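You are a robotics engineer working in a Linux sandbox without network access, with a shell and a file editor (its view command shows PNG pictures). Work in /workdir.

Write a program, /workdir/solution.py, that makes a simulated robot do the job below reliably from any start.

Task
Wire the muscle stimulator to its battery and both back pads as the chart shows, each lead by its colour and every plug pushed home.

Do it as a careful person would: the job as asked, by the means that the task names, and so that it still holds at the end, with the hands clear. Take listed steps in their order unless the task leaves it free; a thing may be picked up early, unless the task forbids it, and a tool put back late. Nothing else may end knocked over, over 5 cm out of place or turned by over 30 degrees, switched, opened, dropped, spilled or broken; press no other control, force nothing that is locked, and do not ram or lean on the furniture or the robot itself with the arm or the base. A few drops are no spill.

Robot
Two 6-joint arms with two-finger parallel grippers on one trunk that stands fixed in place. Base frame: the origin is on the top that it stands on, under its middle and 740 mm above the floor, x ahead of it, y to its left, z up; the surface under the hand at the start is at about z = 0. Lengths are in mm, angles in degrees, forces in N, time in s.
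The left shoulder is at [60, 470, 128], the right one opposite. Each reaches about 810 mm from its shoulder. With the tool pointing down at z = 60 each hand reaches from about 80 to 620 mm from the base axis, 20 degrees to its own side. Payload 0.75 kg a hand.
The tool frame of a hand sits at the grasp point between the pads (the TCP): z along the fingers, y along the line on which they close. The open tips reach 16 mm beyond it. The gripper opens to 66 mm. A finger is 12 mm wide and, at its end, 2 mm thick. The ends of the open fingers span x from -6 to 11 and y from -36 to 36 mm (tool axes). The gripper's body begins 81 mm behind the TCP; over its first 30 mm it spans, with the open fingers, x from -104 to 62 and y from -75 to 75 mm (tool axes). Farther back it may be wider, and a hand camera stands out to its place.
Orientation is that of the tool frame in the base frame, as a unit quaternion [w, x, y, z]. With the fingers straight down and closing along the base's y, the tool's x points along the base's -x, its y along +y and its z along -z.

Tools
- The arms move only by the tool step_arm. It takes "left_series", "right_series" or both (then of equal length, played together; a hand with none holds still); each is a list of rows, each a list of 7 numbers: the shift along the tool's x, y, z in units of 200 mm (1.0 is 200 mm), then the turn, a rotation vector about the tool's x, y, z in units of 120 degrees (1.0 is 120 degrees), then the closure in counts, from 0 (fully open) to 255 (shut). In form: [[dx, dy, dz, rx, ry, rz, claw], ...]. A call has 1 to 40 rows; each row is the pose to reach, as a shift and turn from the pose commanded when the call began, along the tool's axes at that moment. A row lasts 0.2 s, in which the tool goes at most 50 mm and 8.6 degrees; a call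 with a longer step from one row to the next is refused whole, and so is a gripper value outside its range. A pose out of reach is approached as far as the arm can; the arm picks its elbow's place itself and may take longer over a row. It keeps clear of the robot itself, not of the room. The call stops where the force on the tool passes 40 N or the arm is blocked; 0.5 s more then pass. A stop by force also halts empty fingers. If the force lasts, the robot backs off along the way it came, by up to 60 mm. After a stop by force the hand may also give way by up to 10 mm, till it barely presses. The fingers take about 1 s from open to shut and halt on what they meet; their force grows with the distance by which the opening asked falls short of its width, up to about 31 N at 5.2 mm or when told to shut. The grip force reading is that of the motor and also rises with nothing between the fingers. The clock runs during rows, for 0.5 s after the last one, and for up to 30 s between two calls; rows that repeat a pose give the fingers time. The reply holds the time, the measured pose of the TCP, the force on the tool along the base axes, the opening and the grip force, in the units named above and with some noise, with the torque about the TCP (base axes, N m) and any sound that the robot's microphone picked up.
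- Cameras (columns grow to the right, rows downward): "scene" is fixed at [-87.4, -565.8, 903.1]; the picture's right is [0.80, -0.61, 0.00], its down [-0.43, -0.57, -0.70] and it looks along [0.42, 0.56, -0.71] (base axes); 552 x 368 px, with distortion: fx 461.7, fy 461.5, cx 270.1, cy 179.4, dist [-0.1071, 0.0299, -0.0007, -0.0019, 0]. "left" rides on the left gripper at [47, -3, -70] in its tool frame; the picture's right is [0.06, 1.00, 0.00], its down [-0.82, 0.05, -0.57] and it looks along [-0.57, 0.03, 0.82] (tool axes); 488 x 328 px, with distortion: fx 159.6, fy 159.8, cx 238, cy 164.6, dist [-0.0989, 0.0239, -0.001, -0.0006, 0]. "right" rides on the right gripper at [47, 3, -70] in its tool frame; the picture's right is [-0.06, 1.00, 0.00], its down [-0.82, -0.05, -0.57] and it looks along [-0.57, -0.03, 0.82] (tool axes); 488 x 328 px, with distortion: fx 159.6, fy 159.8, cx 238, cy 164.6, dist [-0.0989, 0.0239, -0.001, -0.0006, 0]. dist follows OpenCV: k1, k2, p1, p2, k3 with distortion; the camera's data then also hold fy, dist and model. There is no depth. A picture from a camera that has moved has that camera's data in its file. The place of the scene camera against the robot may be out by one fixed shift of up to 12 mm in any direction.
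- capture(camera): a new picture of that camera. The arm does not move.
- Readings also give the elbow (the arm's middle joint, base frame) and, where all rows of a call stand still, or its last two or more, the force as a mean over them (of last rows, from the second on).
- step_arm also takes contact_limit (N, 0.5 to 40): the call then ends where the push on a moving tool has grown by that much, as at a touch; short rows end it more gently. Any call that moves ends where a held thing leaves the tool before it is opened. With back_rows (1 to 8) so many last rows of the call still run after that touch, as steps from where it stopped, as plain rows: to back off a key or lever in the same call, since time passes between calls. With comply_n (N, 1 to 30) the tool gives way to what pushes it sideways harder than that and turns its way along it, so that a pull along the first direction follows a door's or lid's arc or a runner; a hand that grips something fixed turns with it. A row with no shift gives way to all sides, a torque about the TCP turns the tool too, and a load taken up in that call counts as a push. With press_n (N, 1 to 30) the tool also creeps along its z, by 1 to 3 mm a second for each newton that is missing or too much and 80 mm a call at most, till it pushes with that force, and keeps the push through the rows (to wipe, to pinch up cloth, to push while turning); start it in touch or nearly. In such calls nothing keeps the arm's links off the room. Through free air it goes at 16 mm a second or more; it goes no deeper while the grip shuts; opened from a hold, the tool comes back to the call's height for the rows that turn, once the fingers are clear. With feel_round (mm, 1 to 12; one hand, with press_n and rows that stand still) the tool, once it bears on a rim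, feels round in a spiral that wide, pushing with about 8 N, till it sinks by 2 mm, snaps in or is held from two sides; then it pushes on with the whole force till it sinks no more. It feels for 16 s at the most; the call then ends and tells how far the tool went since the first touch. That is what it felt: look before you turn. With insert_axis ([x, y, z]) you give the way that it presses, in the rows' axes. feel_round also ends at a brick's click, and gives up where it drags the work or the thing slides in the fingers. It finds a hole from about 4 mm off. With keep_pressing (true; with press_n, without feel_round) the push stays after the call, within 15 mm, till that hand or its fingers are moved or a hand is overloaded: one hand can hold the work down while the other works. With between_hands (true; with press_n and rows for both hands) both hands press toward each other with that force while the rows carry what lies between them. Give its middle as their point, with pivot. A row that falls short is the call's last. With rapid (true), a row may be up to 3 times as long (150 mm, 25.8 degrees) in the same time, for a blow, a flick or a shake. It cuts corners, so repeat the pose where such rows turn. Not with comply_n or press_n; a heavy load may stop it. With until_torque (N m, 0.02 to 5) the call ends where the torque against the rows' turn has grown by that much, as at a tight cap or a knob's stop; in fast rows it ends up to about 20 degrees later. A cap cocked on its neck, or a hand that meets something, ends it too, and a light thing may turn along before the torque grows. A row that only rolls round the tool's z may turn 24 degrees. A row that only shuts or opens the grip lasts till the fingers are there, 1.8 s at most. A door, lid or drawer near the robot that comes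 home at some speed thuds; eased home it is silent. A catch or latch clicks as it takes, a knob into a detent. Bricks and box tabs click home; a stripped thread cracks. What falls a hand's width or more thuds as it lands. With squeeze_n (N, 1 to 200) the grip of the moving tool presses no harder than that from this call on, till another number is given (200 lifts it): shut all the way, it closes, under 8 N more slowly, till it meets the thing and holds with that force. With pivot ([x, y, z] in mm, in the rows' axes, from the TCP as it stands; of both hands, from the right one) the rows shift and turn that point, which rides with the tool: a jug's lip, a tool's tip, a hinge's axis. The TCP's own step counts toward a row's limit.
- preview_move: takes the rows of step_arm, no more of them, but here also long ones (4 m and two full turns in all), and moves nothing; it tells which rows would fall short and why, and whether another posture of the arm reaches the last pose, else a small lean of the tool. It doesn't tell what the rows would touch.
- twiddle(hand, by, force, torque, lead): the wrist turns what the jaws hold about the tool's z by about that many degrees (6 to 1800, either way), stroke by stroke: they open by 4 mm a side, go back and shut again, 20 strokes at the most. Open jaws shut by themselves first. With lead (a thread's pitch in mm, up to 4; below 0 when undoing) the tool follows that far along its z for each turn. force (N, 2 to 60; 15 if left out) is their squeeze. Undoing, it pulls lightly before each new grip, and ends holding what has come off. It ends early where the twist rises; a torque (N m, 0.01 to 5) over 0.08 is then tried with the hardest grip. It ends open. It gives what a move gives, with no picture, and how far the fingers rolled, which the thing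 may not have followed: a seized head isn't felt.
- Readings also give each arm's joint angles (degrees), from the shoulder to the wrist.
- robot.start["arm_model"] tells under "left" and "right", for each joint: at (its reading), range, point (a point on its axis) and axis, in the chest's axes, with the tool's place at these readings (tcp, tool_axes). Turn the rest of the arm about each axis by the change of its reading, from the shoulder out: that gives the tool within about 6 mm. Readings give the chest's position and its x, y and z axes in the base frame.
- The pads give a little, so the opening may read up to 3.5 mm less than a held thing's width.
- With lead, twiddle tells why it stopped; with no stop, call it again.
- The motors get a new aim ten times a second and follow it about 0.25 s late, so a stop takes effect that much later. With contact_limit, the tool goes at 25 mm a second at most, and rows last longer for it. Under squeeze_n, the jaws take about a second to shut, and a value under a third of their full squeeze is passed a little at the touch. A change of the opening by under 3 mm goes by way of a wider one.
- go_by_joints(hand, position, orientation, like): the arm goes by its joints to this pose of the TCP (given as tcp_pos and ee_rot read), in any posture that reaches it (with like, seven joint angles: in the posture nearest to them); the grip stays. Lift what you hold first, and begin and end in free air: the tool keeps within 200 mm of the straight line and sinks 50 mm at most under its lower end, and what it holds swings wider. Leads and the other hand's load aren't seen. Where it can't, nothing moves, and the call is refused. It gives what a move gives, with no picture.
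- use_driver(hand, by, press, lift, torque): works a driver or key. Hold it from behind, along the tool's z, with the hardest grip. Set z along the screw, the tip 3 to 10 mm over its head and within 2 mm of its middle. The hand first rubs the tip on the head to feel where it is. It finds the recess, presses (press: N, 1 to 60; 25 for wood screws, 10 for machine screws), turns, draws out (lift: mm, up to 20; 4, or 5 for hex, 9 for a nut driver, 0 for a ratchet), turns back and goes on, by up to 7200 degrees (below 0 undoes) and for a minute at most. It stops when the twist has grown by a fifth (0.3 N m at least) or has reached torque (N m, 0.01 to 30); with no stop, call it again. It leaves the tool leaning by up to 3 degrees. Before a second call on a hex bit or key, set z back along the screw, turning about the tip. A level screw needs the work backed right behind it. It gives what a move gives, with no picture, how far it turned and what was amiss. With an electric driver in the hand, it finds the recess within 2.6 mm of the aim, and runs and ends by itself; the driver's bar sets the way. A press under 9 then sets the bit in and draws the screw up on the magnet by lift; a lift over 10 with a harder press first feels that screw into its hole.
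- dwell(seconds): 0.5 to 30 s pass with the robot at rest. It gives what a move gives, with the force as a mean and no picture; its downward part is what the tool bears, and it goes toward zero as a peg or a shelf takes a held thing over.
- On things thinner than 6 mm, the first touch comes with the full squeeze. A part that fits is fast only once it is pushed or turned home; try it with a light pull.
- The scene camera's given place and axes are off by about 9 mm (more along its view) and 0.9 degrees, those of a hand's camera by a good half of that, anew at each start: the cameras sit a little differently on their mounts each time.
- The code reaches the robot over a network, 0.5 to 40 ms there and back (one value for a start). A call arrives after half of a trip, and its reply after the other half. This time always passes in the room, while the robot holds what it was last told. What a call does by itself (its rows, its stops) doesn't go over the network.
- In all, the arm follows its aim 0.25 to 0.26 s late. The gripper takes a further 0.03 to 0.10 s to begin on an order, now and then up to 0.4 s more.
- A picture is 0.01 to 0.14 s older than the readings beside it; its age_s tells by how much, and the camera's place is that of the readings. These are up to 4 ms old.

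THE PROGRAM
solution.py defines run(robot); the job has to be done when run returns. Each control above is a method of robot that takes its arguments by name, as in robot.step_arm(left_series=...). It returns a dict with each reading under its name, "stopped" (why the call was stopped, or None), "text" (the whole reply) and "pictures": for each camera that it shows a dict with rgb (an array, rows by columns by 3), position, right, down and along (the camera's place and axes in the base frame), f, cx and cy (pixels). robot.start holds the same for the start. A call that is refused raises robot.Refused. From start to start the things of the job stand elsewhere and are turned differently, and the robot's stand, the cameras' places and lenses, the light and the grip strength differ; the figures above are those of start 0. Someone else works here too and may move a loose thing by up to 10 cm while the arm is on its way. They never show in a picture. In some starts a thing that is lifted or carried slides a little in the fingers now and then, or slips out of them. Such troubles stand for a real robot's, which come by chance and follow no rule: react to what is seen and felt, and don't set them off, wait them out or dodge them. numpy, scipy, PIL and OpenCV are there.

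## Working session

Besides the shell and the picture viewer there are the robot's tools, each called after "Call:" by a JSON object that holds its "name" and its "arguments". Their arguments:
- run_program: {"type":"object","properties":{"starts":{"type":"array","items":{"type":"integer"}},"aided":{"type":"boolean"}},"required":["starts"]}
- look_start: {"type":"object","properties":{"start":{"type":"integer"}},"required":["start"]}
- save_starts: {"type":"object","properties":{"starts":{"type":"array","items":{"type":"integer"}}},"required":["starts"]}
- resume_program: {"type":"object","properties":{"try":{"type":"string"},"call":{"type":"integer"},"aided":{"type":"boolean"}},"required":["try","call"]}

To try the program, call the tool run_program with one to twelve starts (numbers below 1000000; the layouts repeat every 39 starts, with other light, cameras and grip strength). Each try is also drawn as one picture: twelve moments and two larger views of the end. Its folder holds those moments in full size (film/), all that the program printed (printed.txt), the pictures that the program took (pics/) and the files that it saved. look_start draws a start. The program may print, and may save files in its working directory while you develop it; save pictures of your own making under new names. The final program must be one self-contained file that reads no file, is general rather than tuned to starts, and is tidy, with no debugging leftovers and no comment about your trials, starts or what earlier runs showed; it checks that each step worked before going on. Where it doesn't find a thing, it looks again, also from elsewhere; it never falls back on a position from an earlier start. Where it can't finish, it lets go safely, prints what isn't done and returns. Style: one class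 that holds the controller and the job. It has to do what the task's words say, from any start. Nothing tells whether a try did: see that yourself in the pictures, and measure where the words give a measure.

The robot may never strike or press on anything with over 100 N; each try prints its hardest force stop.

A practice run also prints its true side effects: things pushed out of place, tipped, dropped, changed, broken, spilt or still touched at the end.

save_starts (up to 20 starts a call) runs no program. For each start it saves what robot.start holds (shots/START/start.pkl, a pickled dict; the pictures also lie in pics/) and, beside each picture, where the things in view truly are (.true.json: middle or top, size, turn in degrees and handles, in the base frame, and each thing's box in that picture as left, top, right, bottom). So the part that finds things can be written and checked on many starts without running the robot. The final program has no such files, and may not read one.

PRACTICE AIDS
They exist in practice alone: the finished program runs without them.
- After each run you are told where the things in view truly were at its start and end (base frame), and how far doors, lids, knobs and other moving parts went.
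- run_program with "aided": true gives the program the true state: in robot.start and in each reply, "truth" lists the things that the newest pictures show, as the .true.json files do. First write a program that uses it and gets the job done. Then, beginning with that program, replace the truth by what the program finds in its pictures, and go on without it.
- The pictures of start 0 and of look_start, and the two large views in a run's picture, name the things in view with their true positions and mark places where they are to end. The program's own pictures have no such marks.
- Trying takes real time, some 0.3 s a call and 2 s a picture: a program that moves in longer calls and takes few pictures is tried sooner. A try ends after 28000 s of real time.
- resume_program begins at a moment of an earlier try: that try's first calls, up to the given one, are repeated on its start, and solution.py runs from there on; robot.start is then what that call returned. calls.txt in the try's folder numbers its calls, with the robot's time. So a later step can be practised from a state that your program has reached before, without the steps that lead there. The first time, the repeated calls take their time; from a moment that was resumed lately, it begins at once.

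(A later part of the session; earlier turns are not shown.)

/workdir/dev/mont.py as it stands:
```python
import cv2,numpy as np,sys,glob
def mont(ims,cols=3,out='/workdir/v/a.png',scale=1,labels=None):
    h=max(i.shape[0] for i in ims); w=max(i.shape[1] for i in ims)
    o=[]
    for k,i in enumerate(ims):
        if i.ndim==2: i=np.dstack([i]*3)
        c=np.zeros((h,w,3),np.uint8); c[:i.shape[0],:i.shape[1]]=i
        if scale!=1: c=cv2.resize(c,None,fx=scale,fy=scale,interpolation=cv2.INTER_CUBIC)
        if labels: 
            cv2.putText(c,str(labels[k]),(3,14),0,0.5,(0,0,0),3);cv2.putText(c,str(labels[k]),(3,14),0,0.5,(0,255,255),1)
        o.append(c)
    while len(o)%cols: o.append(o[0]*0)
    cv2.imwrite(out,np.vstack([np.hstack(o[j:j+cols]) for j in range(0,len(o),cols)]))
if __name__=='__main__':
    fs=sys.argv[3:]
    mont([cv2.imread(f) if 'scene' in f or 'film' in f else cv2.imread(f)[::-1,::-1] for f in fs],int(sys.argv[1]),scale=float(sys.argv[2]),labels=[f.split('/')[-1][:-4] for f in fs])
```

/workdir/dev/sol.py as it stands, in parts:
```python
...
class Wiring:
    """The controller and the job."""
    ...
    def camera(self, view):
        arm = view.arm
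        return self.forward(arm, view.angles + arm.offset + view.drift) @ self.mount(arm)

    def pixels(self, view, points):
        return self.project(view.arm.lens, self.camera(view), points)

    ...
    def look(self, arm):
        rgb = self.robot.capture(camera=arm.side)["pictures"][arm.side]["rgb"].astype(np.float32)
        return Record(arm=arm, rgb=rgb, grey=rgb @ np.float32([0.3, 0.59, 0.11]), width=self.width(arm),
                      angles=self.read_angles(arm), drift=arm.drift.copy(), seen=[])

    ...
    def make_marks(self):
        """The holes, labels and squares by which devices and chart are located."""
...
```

```bash
cd /workdir && cut -c1-260 runs/005_start21/notes.txt; python3 dev/mont.py 3 1.2 $(ls runs/005_start21/pics/*left.png | tail -9)
```

```text
[20 26s] left [-0.29 -0.47 -0.15  0.89  0.32 -4.88] [ 0.67  1.34 -3.24] [-0.17 -0.05 -0.13]
[20 26s] right [ 0.7   0.18 -0.25 -3.73  0.95 -0.61] [-2.91 -7.22 -0.71] [-0.44  0.22  0.78]
[20 26s] battery [482.53 173.92] -4.05
[20 26s] right pad [ 484.62 -231.93] 0.03
[20 26s] stimulator [484.55  -7.83] 0.0
[20 26s] left pad [466.35 325.96] 10.38
[20 26s] chart [602.74  36.64] 0.04
[20 26s] 19 0.04 [ 0.08  0.07  0.02 -0.02 -0.06  0.07]
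[20 26s] 25 0.04 [ 0.01  0.    0.08 -0.07  0.04 -0.02]
[20 26s] 11 0.03 [ 0.01 -0.    0.02  0.01  0.03 -0.03]
[20 26s] 11 0.03 [-0.04 -0.01 -0.   -0.04  0.   -0.01]
[20 26s] 20 0.05 [ 0.03  0.    0.02  0.05  0.02 -0.07]
[20 26s] 4 0.04 [-0.08 -0.07  0.02 -0.02  0.06  0.05]
[20 26s] 27 0.05 [-0.05 -0.03 -0.05 -0.03  0.01 -0.06]
[20 26s] 14 0.05 [ 0.16  0.07 -0.04  0.02 -0.08  0.1 ]
[20 26s] 9 0.02 [-0.03  0.    0.   -0.02 -0.03 -0.02]
[20 26s] 8 0.03 [-0.   -0.05 -0.05  0.01 -0.08 -0.  ]
[20 26s] 11 0.03 [-0.03 -0.05 -0.01  0.01  0.02  0.11]
[20 26s] 19 0.06 [-0.04  0.06 -0.01  0.09  0.05 -0.12]
[21 30s] checkpoint survey 21
[22 34s] err [ 2.34  1.46 -0.52  0.15 -0.37 -0.13] F [-5.9, 2.7, -0.7] 34.0 0.1
[24 36s] err [ 0.49  0.63 -0.99  0.18  0.03  0.01] F [1.3, -0.2, 3.6] 34.0 0.0
[26 37s] err [-1.05  0.77 -1.24  0.24  0.08 -0.09] F [0.7, 1.8, 2.5] 34.0 0.0
[28 39s] err [ 0.4   0.51 -1.13  0.03  0.15 -0.05] F [0.0, 0.7, 2.6] 34.0 0.1
[29 40s] err [ 0.03 -0.92 -2.05  0.16 -0.03  0.24] F [0.5, -1.0, 5.1] 34.0 0.2
[30 40s] err [ 0.28 -0.95  1.72  0.08 -0.13  0.03] F [-1.2, -1.5, 14.2] 33.4 0.0
[32 42s] err [ 0.32 -0.76  3.58 -0.06 -0.31 -0.03] F [-5.1, 0.2, 18.6] 33.3 0.0
[33 43s] err [ 0.49 -0.81  5.61 -0.06 -0.31 -0.02] F [-6.1, 1.5, 21.6] 33.1 0.0
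[34 43s] err [ 0.66 -0.79  7.38 -0.1  -0.38 -0.03] F [-6.9, 1.0, 30.6] 32.5 0.1
[35 45s] err [ 0.67 -0.74  9.38 -0.18 -0.53  0.07] F [-5.9, -0.5, 35.9] 32.5 0.0
[36 46s] step_arm SAYS ['stops so far: 1, the hardest at 43 N', 'stopped in row 2 (left hand): the force on the tool passed its limit at 43 N (the readings are from after the stop); the commanded pose is now the measured one'] stopped in row 2 (left hand): the
[36 46s] err [ 1.79 -0.89 11.92 -0.3  -0.84  0.04] F [-0.8, 0.2, 0.5] 35.2 0.0
[37 47s] step_arm SAYS ['stops so far: 1, the hardest at 43 N'] None
[37 47s] err [-0.92 -0.64  1.86  0.03  0.41  0.12] F [-9.2, 2.8, 8.8] 36.6 0.1
[38 49s] step_arm SAYS ['stops so far: 1, the hardest at 43 N'] None
[38 49s] err [ 3.08 -0.48  1.74 -0.06 -0.16 -0.02] F [-1.6, 1.4, 4.9] 14.2 32.6
[40 52s] step_arm SAYS ['stops so far: 1, the hardest at 43 N'] None
[40 52s] err [-1.49 -0.76 50.87  0.06  0.42  0.09] F [0.2, 0.5, -4.5] 14.2 33.2
[42 61s] step_arm SAYS ['stops so far: 1, the hardest at 43 N'] None
[44 65s] step_arm SAYS ['stops so far: 1, the hardest at 43 N'] None
[44 65s] err [-1.86  0.36 -3.96  0.26  0.21 -0.04] F [-6.4, 2.1, 0.4] 14.2 33.1
[46 67s] step_arm SAYS ['stops so far: 1, the hardest at 43 N'] None
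[46 67s] err [-3.   -0.62 -4.13  0.36  0.48 -0.01] F [-6.6, 2.2, -0.2] 14.2 33.4
[48 70s] step_arm SAYS ['stops so far: 1, the hardest at 43 N'] None
[48 70s] err [-2.56 -1.5  -3.87  0.36  0.5  -0.1 ] F [-5.8, 2.0, -0.2] 14.2 32.7
[50 71s] preview_move SAYS ['every row is in reach'] None
[50 71s] every row is in reach
[51 72s] dwell SAYS ['stops so far: 1, the hardest at 43 N'] None
[51 72s] [{'name': 'yellow plug', 'centre': [375.0, 340.0, 38.0], 'size': [16.0, 16.0, 52.0], 'yaw': 106.0, 'tilt': 89, 'foot_top_z': [29.0, 48.0]}, {'name': 'yellow plug', 'centre': [358.0, -135.0, 8.0], 'size': [16.0, 16.0, 52.0], 'yaw': -169.0, 'tilt': 90, 
 [ -0.18   0.98   0.03 338.62]
 [ -0.13   0.01  -0.99  50.95]
 [  0.     0.     0.     1.  ]]
[51 72s] checkpoint front 51
```

View /workdir/v/a.png

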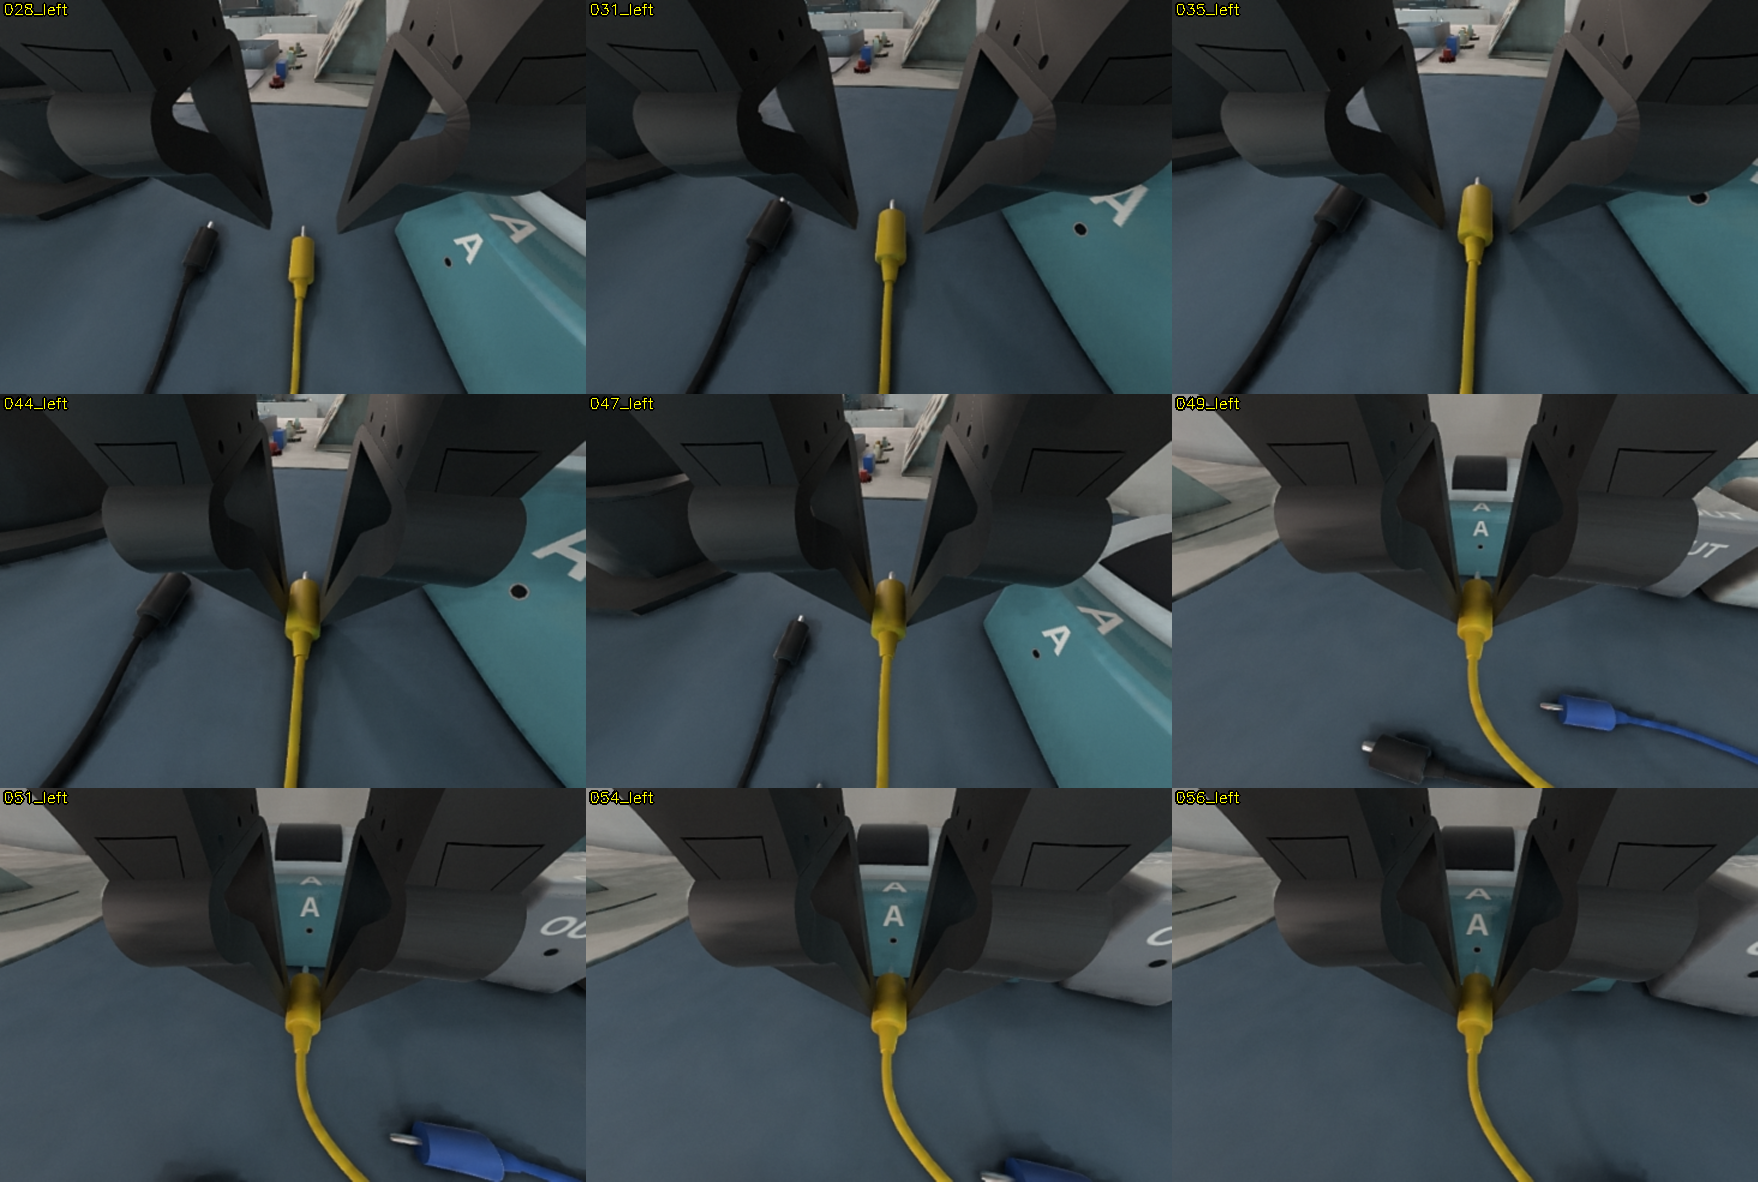

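```bash
cd /workdir/dev && cat > off.py <<'E'
import sys,pickle,importlib; sys.path.insert(0,'/workdir/dev')
from sol import *
from mont import mont
np.set_printoptions(precision=2,suppress=True,linewidth=200)
class Fake: pass
def load(run,ck):
    w=Wiring.__new__(Wiring); w.__dict__.update(pickle.load(open(f'/workdir/runs/{run}/ck_{ck}.pkl','rb'))); w.marks=w.make_marks(); w.robot=Fake()
    w.robot.note=print
    return w
def getlog(run): return pickle.load(open(f'/workdir/runs/{run}/log.pkl','rb'))
def getview(w,log,i):
    n,k,r=log[i]; a=w.left if k['camera']=='left' else w.right
    w.reading=[x for _,_,x in log[:i] if 'left_tcp_pos' in x][-1]
    w.robot.capture=lambda camera:r
    v=Wiring.look(w,a); v.truth=r.get('truth'); v.i=i; return v
def caps(log): return [i for i,(n,k,r) in enumerate(log) if n=='capture' and k['camera']!='scene']
def u8(x): return np.clip(x,0,255).astype(np.uint8)
E
cat > t14.py <<'E'
from off import *
w=load('005_start21','survey'); log=getlog('005_start21')
print(caps(log))
def rect(v,c,d,s=8):
    cam=w.camera(v)[:3,3]; n=np.cross(d,cam-c); n/=np.linalg.norm(n)
    a,b=np.meshgrid(np.arange(-45,40,1/s),np.arange(-16,16,1/s))
    im=u8(255*(np.clip(cv2.remap(v.rgb,w.pixels(v,c+a[...,None]*d+b[...,None]*n).astype(np.float32),None,cv2.INTER_CUBIC),0,255)/255)**.75)[...,::-1].copy()
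    for t in range(-45,40,5):
        for y in (-10,-8,8,10): cv2.circle(im,(int((t+45)*s),int((y+16)*s)),2 if t==0 else 0,(0,0,255) if t%10 else (255,255,255),-1)
    return im
ims=[];lab=[]
for run,ck in [('005_start21',0),('004_start21',0)]:
  log=getlog(run)
  for i in caps(log):
    v=getview(w,log,i)
    for t in v.truth:
        if t['name'].endswith('lead'): ends=np.array(t['corners'])
        if t['name'].endswith('plug') and t['centre'][2]<9:
            c=np.array(t['centre']); e=ends[np.argmin(np.linalg.norm(ends-c,axis=1))]; d=(c-e)/np.linalg.norm(c-e)
            cam=w.camera(v)[:3,3]; r=np.linalg.norm(cam-c); px=w.pixels(v,c)
            if r<150 and abs(d@(cam-c))/r<.3 and 18<px[1]<125: ims.append((r*(.7 if 'black' in t['name'] else 1),rect(v,c,d),f'{i} {r:.0f} {d@(cam-c)/r:.2f}'))
ims.sort(key=lambda x:x[0]); mont([i[1] for i in ims[:9]],3,labels=[i[2] for i in ims[:9]])
E
python3 t14.py
```

```text
[4, 5, 7, 8, 10, 11, 13, 14, 16, 17, 19, 20, 23, 25, 27, 31, 39, 41, 43, 45, 47, 49]
```

View /workdir/v/a.png

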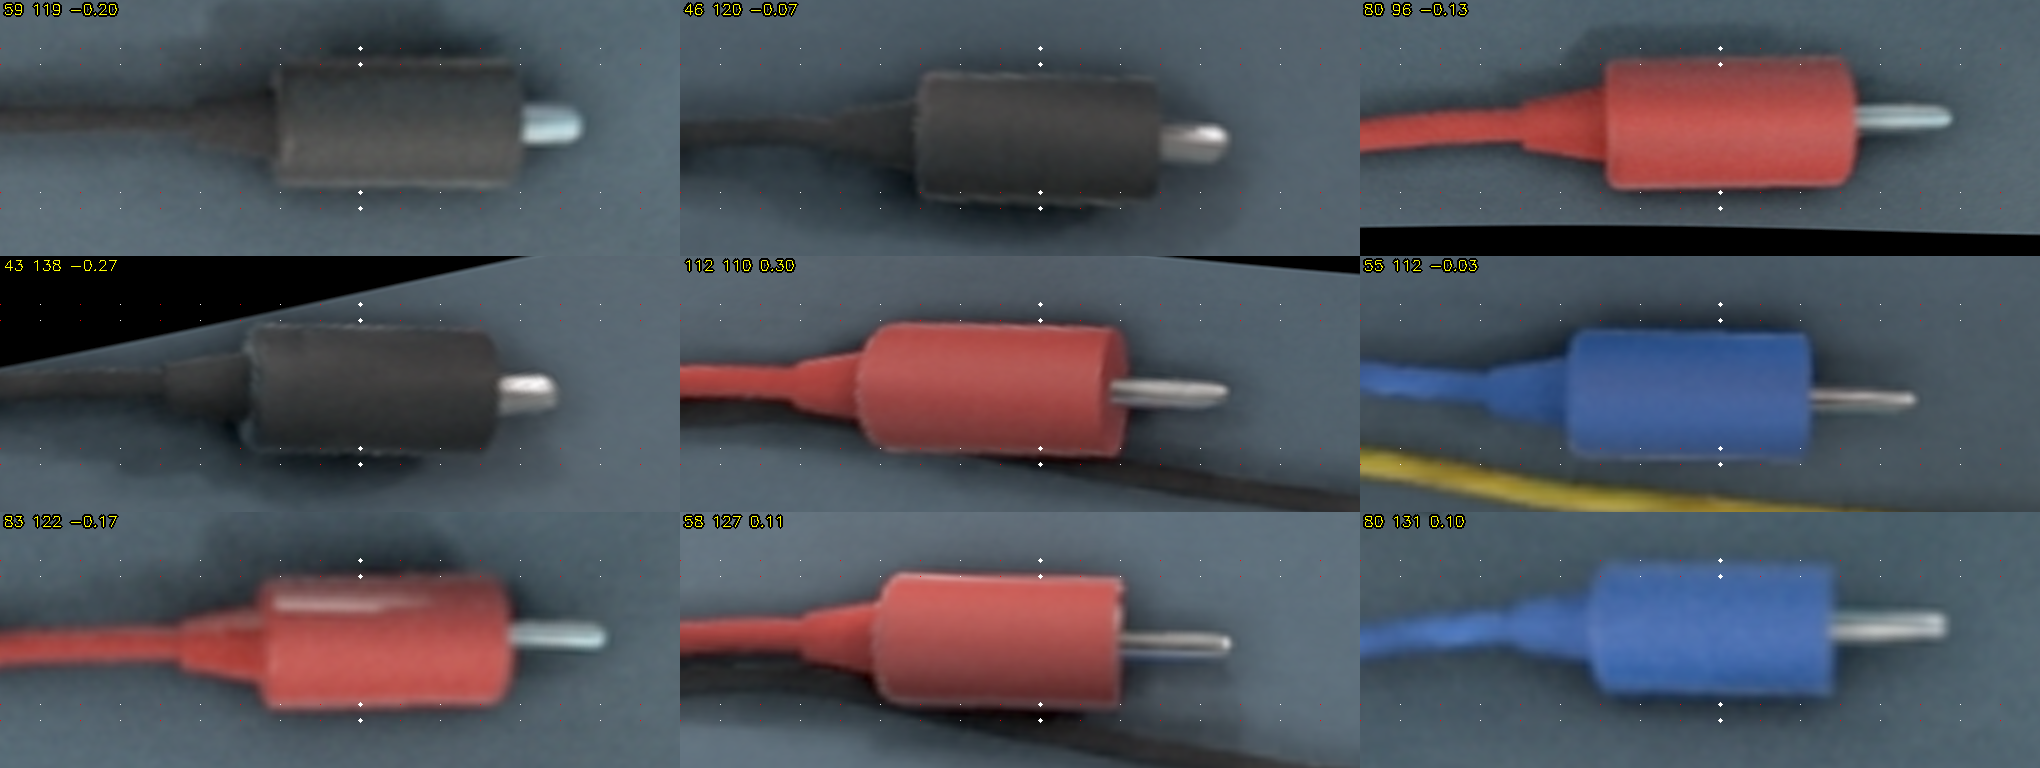

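```bash
cd /workdir; ls; cat mk.sh; wc -l src/* dev/*.py; cat src/a_head.py src/b_geom.py src/c_arm.py
```

```text
dev
mk.sh
pics
runs
shots
solution.py
src
start0
stats.py
v
#!/bin/bash
cd /workdir; cat src/[a-y]_*.py dev/harness.py dev/$1.py > solution.py; cat src/[a-y]_*.py > dev/sol.py; python3 -c "import ast;ast.parse(open('solution.py').read())"
    68 src/a_head.py
    97 src/b_geom.py
   140 src/c_arm.py
   310 src/d_see.py
    38 dev/base.py
    22 dev/cam.py
    14 dev/e1.py
    17 dev/e2.py
    28 dev/e3.py
    28 dev/harness.py
    31 dev/kin.py
    72 dev/marks.py
    16 dev/mont.py
    17 dev/off.py
   615 dev/sol.py
     7 dev/t1.py
    56 dev/t10.py
    34 dev/t11.py
    24 dev/t12.py
    26 dev/t13.py
    22 dev/t14.py
    16 dev/t2.py
    48 dev/t3.py
    17 dev/t4.py
    18 dev/t5.py
    20 dev/t6.py
    66 dev/t7.py
    18 dev/t8.py
    27 dev/t9.py
    27 dev/x1.py
  1939 total
"""Wires the muscle stimulator to its battery and both back pads as the chart shows.

Lengths are in mm and angles in radians unless a name or a docstring says degrees.
A pose is a 4 x 4 matrix in the base frame.
"""
import itertools
from types import SimpleNamespace as Record

import cv2
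import numpy as np
from scipy.ndimage import gaussian_filter1d, map_coordinates
from scipy.optimize import linear_sum_assignment

DEG = np.pi / 180
JOINTS = [0, 1, 3, 4, 5, 6]
UP = np.array([0.0, 0.0, 1.0])

# The soft joints: stiffness (N m / rad), the band in which friction holds them, and the
# sag of shoulder and elbow for each mm that the wrist stands out from them.
STIFFNESS = np.array([43.0, 265.0, 227.0, 10.4, 37.0, 10.4])
FRICTION = np.array([0.33, 0.55, 0.53, 0.25, 0.22, 0.35]) * DEG
SAG = np.array([0.0, 0.0017, 0.0020, 0.0, 0.0, 0.0]) * DEG

# The devices: half width and height. All are equally deep, with the sockets in the front.
DEVICES = {"left pad": (75, 70), "battery": (35, 80), "stimulator": (125, 85), "right pad": (75, 70)}
HALF_DEPTH = 50.0
SOCKET_HEIGHT = 44.5
LABEL_RISE = 17.7
# Each socket: its device, its place along the front, and its place across the chart.
SOCKETS = {
    "A": ("left pad", -30, -172.0), "B": ("left pad", 30, -137.6),
    "OUT": ("battery", 0, -80.0), "POWER": ("stimulator", -96, -29.7),
    "1": ("stimulator", -48, -2.6), "2": ("stimulator", 0, 24.7),
    "3": ("stimulator", 48, 52.0), "4": ("stimulator", 96, 78.8),
    "C": ("right pad", -30, 134.7), "D": ("right pad", 30, 169.0),
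}
CHART_FOOT, CHART_LEAN = 103.5, 29.3 * DEG
CHART_LABEL_ROW, CHART_WIRE_ROW = 228.8, 179.0
CHART_SQUARES = [(-184.2, 83.0), (-184.2, 53.0), (-184.2, 23.0), (17.3, 83.0), (17.3, 53.0)]

# The printed characters as strokes (x, y, x, y, ...), 14 units high.
GLYPHS = {
    "1": [(-3.5, 3.5, .5, 5.9, .5, -6), (-3.4, -6, 4.1, -6)],
    "2": [(-3.6, 3.5, -2.7, 5.5, 0, 6.2, 2.6, 5.4, 3.2, 3.2, 2.1, .9, -2.4, -3, -3.7, -5.9, 3.7, -5.9)],
    "3": [(-3.5, 3.9, -2.4, 5.7, 0, 6.2, 2.3, 5.5, 2.9, 3.4, 1.7, 1, -.7, .3),
          (-.7, .3, 2.1, -.4, 3.5, -3, 2.6, -5.4, 0, -6.1, -2.7, -5.5, -3.8, -3.7)],
    "4": [(2.1, -6, 2.1, 5.9, 1.4, 5.9, -4.5, -3, 4.3, -3)],
    "A": [(-5.5, -6, -.6, 5.8, .4, 5.8, 5.3, -6), (-3.5, -2.4, 3.3, -2.4)],
    "B": [(.4, .2, 3.7, -.8, 4.8, -3, 3.8, -5.3, .9, -6, -4.7, -6, -4.7, 5.9),
          (-4.7, 5.9, .4, 5.9, 3, 5.3, 3.7, 3.4, 2.7, 1.2, .4, .2, -4.7, .2)],
    "C": [(4.6, 3.9, 2.7, 5.5, .3, 6.1, -2.5, 5.3, -4.5, 3, -5.3, 0),
          (4.6, -3.9, 2.7, -5.5, .3, -6.1, -2.5, -5.3, -4.5, -3, -5.3, 0)],
    "D": [(-4.6, -5.9, -4.6, 5.9, -.5, 5.9, 3, 4.7, 4.9, .2, 3.1, -4.5, -.3, -5.9, -4.6, -5.9)],
    "O": [(0, 6.1, 2.8, 5.3, 4.8, 3, 5.6, 0, 4.8, -3, 2.8, -5.3, 0, -6.1),
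          (0, 6.1, -2.8, 5.3, -4.8, 3, -5.6, 0, -4.8, -3, -2.8, -5.3, 0, -6.1)],
    "U": [(-4.7, 6, -4.7, -2, -3.6, -5, 0, -6.1, 3.6, -5, 4.7, -2, 4.7, 6)],
    "T": [(-5, 5.9, 5, 5.9), (0, 5.9, 0, -5.9)],
}
OUT_LETTERS = {"O": -11.8, "U": 1.4, "T": 13.1}
STAMP_SCALE = 4

# Edges of a finger's outline as (x, out from the opening, z) in the tool frame.
FINGER_EDGES = np.array([
    [(14.7, 15.1, -15.1), (8.6, 2.3, 14.6)], [(7.4, 0.1, 15.8), (-0.8, -0.1, 15.3)],
    [(-2.0, 0.1, 13.5), (-23.2, 6.1, -45.2)], [(-18.4, 7.8, -60.7), (-18.5, 7.8, -62.9)],
    [(8.3, 5.2, -32.8), (10.4, 5.9, -42.6)], [(11.6, 6.3, -44.9), (17.6, 6.8, -51.2)],
    [(16.0, 7.8, -56.0), (7.5, 7.8, -56.0)]])
FULL_OPENING = 66.0


class Wiring:
    """The controller and the job."""

    def __init__(self, robot):
        self.robot = robot
        self.reading = robot.start
        self.left, self.right = self.arms = [self.make_arm("left", 1), self.make_arm("right", -1)]
        self.marks = self.make_marks()
        self.places = {}
        self.filled = {}
        self.plugs = []

    # ------------------------------------------------------------------ geometry

    @staticmethod
    def turn(vector):
        return cv2.Rodrigues(np.array(vector, float))[0]

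    @staticmethod
    def turn_vector(rotation):
        skew = np.array([rotation[2, 1] - rotation[1, 2], rotation[0, 2] - rotation[2, 0],
                         rotation[1, 0] - rotation[0, 1]]) / 2
        if np.linalg.norm(skew) < 1e-3 and np.trace(rotation) > 0:
            return skew
        return cv2.Rodrigues(np.array(rotation))[0].ravel()

    @staticmethod
    def pose(position, rotation):
        matrix = np.eye(4)
        matrix[:3, :3], matrix[:3, 3] = rotation, position
        return matrix

    @staticmethod
    def frame(*axes):
        """The rotation that is nearest to these three axes."""
        u, _, v = np.linalg.svd(np.column_stack(axes))
        return u @ v

    @staticmethod
    def apply(pose, points):
        return np.asarray(points, float) @ pose[:3, :3].T + pose[:3, 3]

    @staticmethod
    def within(pose, points):
        return (np.asarray(points, float) - pose[:3, 3]) @ pose[:3, :3]

    @staticmethod
    def shifted(pose, shift):
        result = pose.copy()
        result[:3, 3] += shift
        return result

    def attitude(self, heading=0.0, pitch=0.0, roll=0.0):
        """Fingers down, pitched forward, rolled to the left and headed that way (degrees)."""
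        return (self.turn([0, 0, heading * DEG]) @ self.turn([roll * DEG, 0, 0])
                @ self.turn([0, -pitch * DEG, 0]) @ np.diag([-1.0, 1.0, -1.0]))

    def difference(self, start, end):
        return np.r_[end[:3, 3] - start[:3, 3], self.turn_vector(end[:3, :3] @ start[:3, :3].T)]

    def between(self, start, end, step, step_degrees):
        """Evenly spaced poses from after start up to end."""
        change = self.difference(start, end)
        count = int(max(np.linalg.norm(change[:3]) / step,
                        np.linalg.norm(change[3:]) / DEG / step_degrees)) + 1
        return [self.pose(start[:3, 3] + part * change[:3], self.turn(part * change[3:]) @ start[:3, :3])
                for part in np.arange(1, count + 1) / count]

    @staticmethod
    def fit(unknowns, terms, rounds=6, nudge=1e-5):
        """Robust least squares, in place.

        unknowns: (array, its expected value, its spread). terms: (function that gives errors
        in units of their spread, the arrays on which it depends).
        """
        ends = np.cumsum([len(array) for array, _, _ in unknowns])
        slots = {id(array): range(end - len(array), end) for (array, _, _), end in zip(unknowns, ends)}
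        prior = np.concatenate([np.ones(len(array)) / np.square(spread) for array, _, spread in unknowns])
        for _ in range(rounds):
            normal = np.diag(prior)
            slope = prior * np.concatenate([array - mean for array, mean, _ in unknowns])
            for function, arrays in terms:
                error, columns, index = function(), [], []
                for array in arrays:
                    for k, slot in enumerate(slots.get(id(array), ())):
                        array[k] += nudge
                        columns.append((function() - error) / nudge)
                        array[k] -= nudge
                        index.append(slot)
                weighted = np.array(columns) / (1 + (error / 2.5) ** 2)
                normal[np.ix_(index, index)] += weighted @ np.array(columns).T
                slope[index] += weighted @ error
            step = np.linalg.solve(normal, slope)
            for array, _, _ in unknowns:
                array -= step[slots[id(array)]]

    # ------------------------------------------------------------------ the arms

    def make_arm(self, side, sign):
        """An arm's model. Its true joint angles are the readings plus offset plus drift."""
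        start = self.robot.start
        model, picture = start["arm_model"][side], start["pictures"][side]
        chest = np.round(start["chest position"])
        axes = np.array(model["axis"], float)[JOINTS]
        home = self.pose(model["tcp"] + chest, self.frame(*model["tool_axes"]))
        mount = np.linalg.inv(home) @ self.told_camera(picture)
        return Record(
            side=side, sign=sign, home=home, home_angles=np.array(model["at"])[JOINTS] * DEG,
            axes=axes / np.linalg.norm(axes, axis=1, keepdims=True),
            points=np.array(model["point"])[JOINTS] + chest, limits=np.array(model["range"])[JOINTS] * DEG,
            offset=np.zeros(6), drift=np.zeros(6), told_mount=mount, mount_error=np.zeros(6),
            command=home, command_known=False, opening=FULL_OPENING, push=np.zeros(6),
            sense=np.zeros(6), lens=self.make_lens(picture), held=None)

    def chain(self, arm, angles):
        """The tool's pose, and each joint's axis and a point on it."""
        rotation, shift = np.eye(3), np.zeros(3)
        axes, points = np.empty((6, 3)), np.empty((6, 3))
        for k, change in enumerate(angles - arm.home_angles):
            axes[k], points[k] = rotation @ arm.axes[k], rotation @ arm.points[k] + shift
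            rotation = rotation @ self.turn(arm.axes[k] * change)
            shift = points[k] - rotation @ arm.points[k]
        return self.pose(shift, rotation) @ arm.home, axes, points

    def forward(self, arm, angles):
        return self.chain(arm, angles)[0]

    def inverse(self, arm, pose, seed=None):
        """The joint angles for a pose, or None if it is out of reach."""
        if seed is None:
            out = pose[:2, 3] - arm.points[0, :2]
            bearing = np.arctan2(out[1], out[0])
            twist = (np.arctan2(-pose[0, 1], pose[1, 1]) - bearing + np.pi) % (2 * np.pi) - np.pi
            seed = np.array([-arm.sign * bearing, 0.2, 1.6, 0.0, 1.3, arm.sign * twist])
        angles = np.array(seed, float)
        for _ in range(30):
            reached, axes, points = self.chain(arm, angles)
            jacobian = np.vstack([np.cross(axes, reached[:3, 3] - points).T, axes.T])
            step = np.linalg.lstsq(jacobian, self.difference(reached, pose), rcond=None)[0]
            size = np.abs(step).max()
            angles += step * 0.4 / max(size, 0.4)
            if size < 1e-4:
                inside = (angles > arm.limits[:, 0] + 3 * DEG) & (angles < arm.limits[:, 1] - 3 * DEG)
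                return angles if inside.all() else None
        return None

    def read_angles(self, arm):
        """The joint readings, refined by the finer reading of the tool's place."""
        angles = np.array(self.reading[arm.side + "_joint angles"])[JOINTS] * DEG
        pose, axes, points = self.chain(arm, angles)
        jacobian = np.cross(axes, pose[:3, 3] - points).T
        error = self.reading[arm.side + "_tcp_pos"] - pose[:3, 3]
        return angles + jacobian.T @ np.linalg.solve(jacobian @ jacobian.T + 200.0 ** 2 * np.eye(3), error)

    def angles(self, arm):
        return self.read_angles(arm) + arm.offset + arm.drift

    def tool(self, arm):
        return self.forward(arm, self.angles(arm))

    def mount(self, arm):
        """The camera's pose in the tool frame."""
        return self.pose(arm.told_mount[:3, 3] + arm.mount_error[:3],
                         self.turn(arm.mount_error[3:]) @ arm.told_mount[:3, :3])

    def sag(self, arm, angles):
        _, axes, points = self.chain(arm, angles)
        return -SAG * np.cross(axes, points[4] - points)[:, 2]

    def width(self, arm):
        return self.reading[arm.side + "_gripper_width"]

    def send(self, commands, hold=0):
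        """Plays (arm, commanded poses) pairs together. False if the robot stopped on the way."""
        tracks = []
        for arm, poses in commands:
            track = [arm.command]
            for pose in poses:
                track += self.between(track[-1], pose, 48, 8.2)
            tracks.append((arm, track[1:]))
        count = max(len(track) for _, track in tracks) + hold
        for first in range(0, count, 20):
            series = {}
            for arm, track in tracks:
                claw = float(np.clip(255 * (1 - arm.opening / FULL_OPENING), 0, 255))
                part = [track[min(k, len(track) - 1)] for k in range(first, min(first + 20, count))]
                steps = [np.linalg.inv(arm.command) @ pose for pose in part]
                series[arm.side + "_series"] = [
                    np.r_[step[:3, 3] / 200, self.turn_vector(step[:3, :3]) / (120 * DEG), claw].tolist()
                    for step in steps]
                arm.command = part[-1]
            self.reading = self.robot.step_arm(**series)
            if self.reading["stopped"]:
                for arm, _ in tracks:
                    angles = self.read_angles(arm)
                    arm.command = self.forward(arm, angles - self.sag(arm, angles))
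                    arm.command_known = False
                return False
        return True

    def plan(self, arm, goals, step=35.0, step_degrees=7.0):
        """Commands that lead the true tool through the goals, allowing for sag and friction."""
        angles = self.angles(arm)
        path, commands = [self.forward(arm, angles)], []
        for goal in goals:
            path += self.between(path[-1], goal, step, step_degrees)
        for pose in path[1:]:
            wanted = self.inverse(arm, pose, angles)
            if wanted is None:
                continue
            arm.sense = np.clip(arm.sense + (wanted - angles) / (0.03 * DEG), -1, 1)
            angles = wanted
            commands.append(self.forward(
                arm, angles - arm.offset - arm.drift - self.sag(arm, angles) + FRICTION * arm.sense))
        return arm, commands or [arm.command]

    def move(self, arm, *goals, step=35.0, step_degrees=7.0, hold=1):
        return self.send([self.plan(arm, goals, step, step_degrees)], hold)

    def set_opening(self, arm, opening):
        arm.opening = opening
        return self.send([(arm, [arm.command])], 1)

    def anchor(self, arm):
        """Makes the commanded pose known by naming it outright. The hand must be in free air."""
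        rotation = self.turn_vector(arm.command[:3, :3])
        angle = np.linalg.norm(rotation)
        try:
            self.reading = self.robot.go_by_joints(
                hand=arm.side, position=arm.command[:3, 3].tolist(),
                orientation=np.r_[np.cos(angle / 2), np.sin(angle / 2) * rotation / angle].tolist(),
                like=self.reading[arm.side + "_joint angles"])
            arm.command_known = not self.reading["stopped"]
        except self.robot.Refused:
            arm.command_known = False
```

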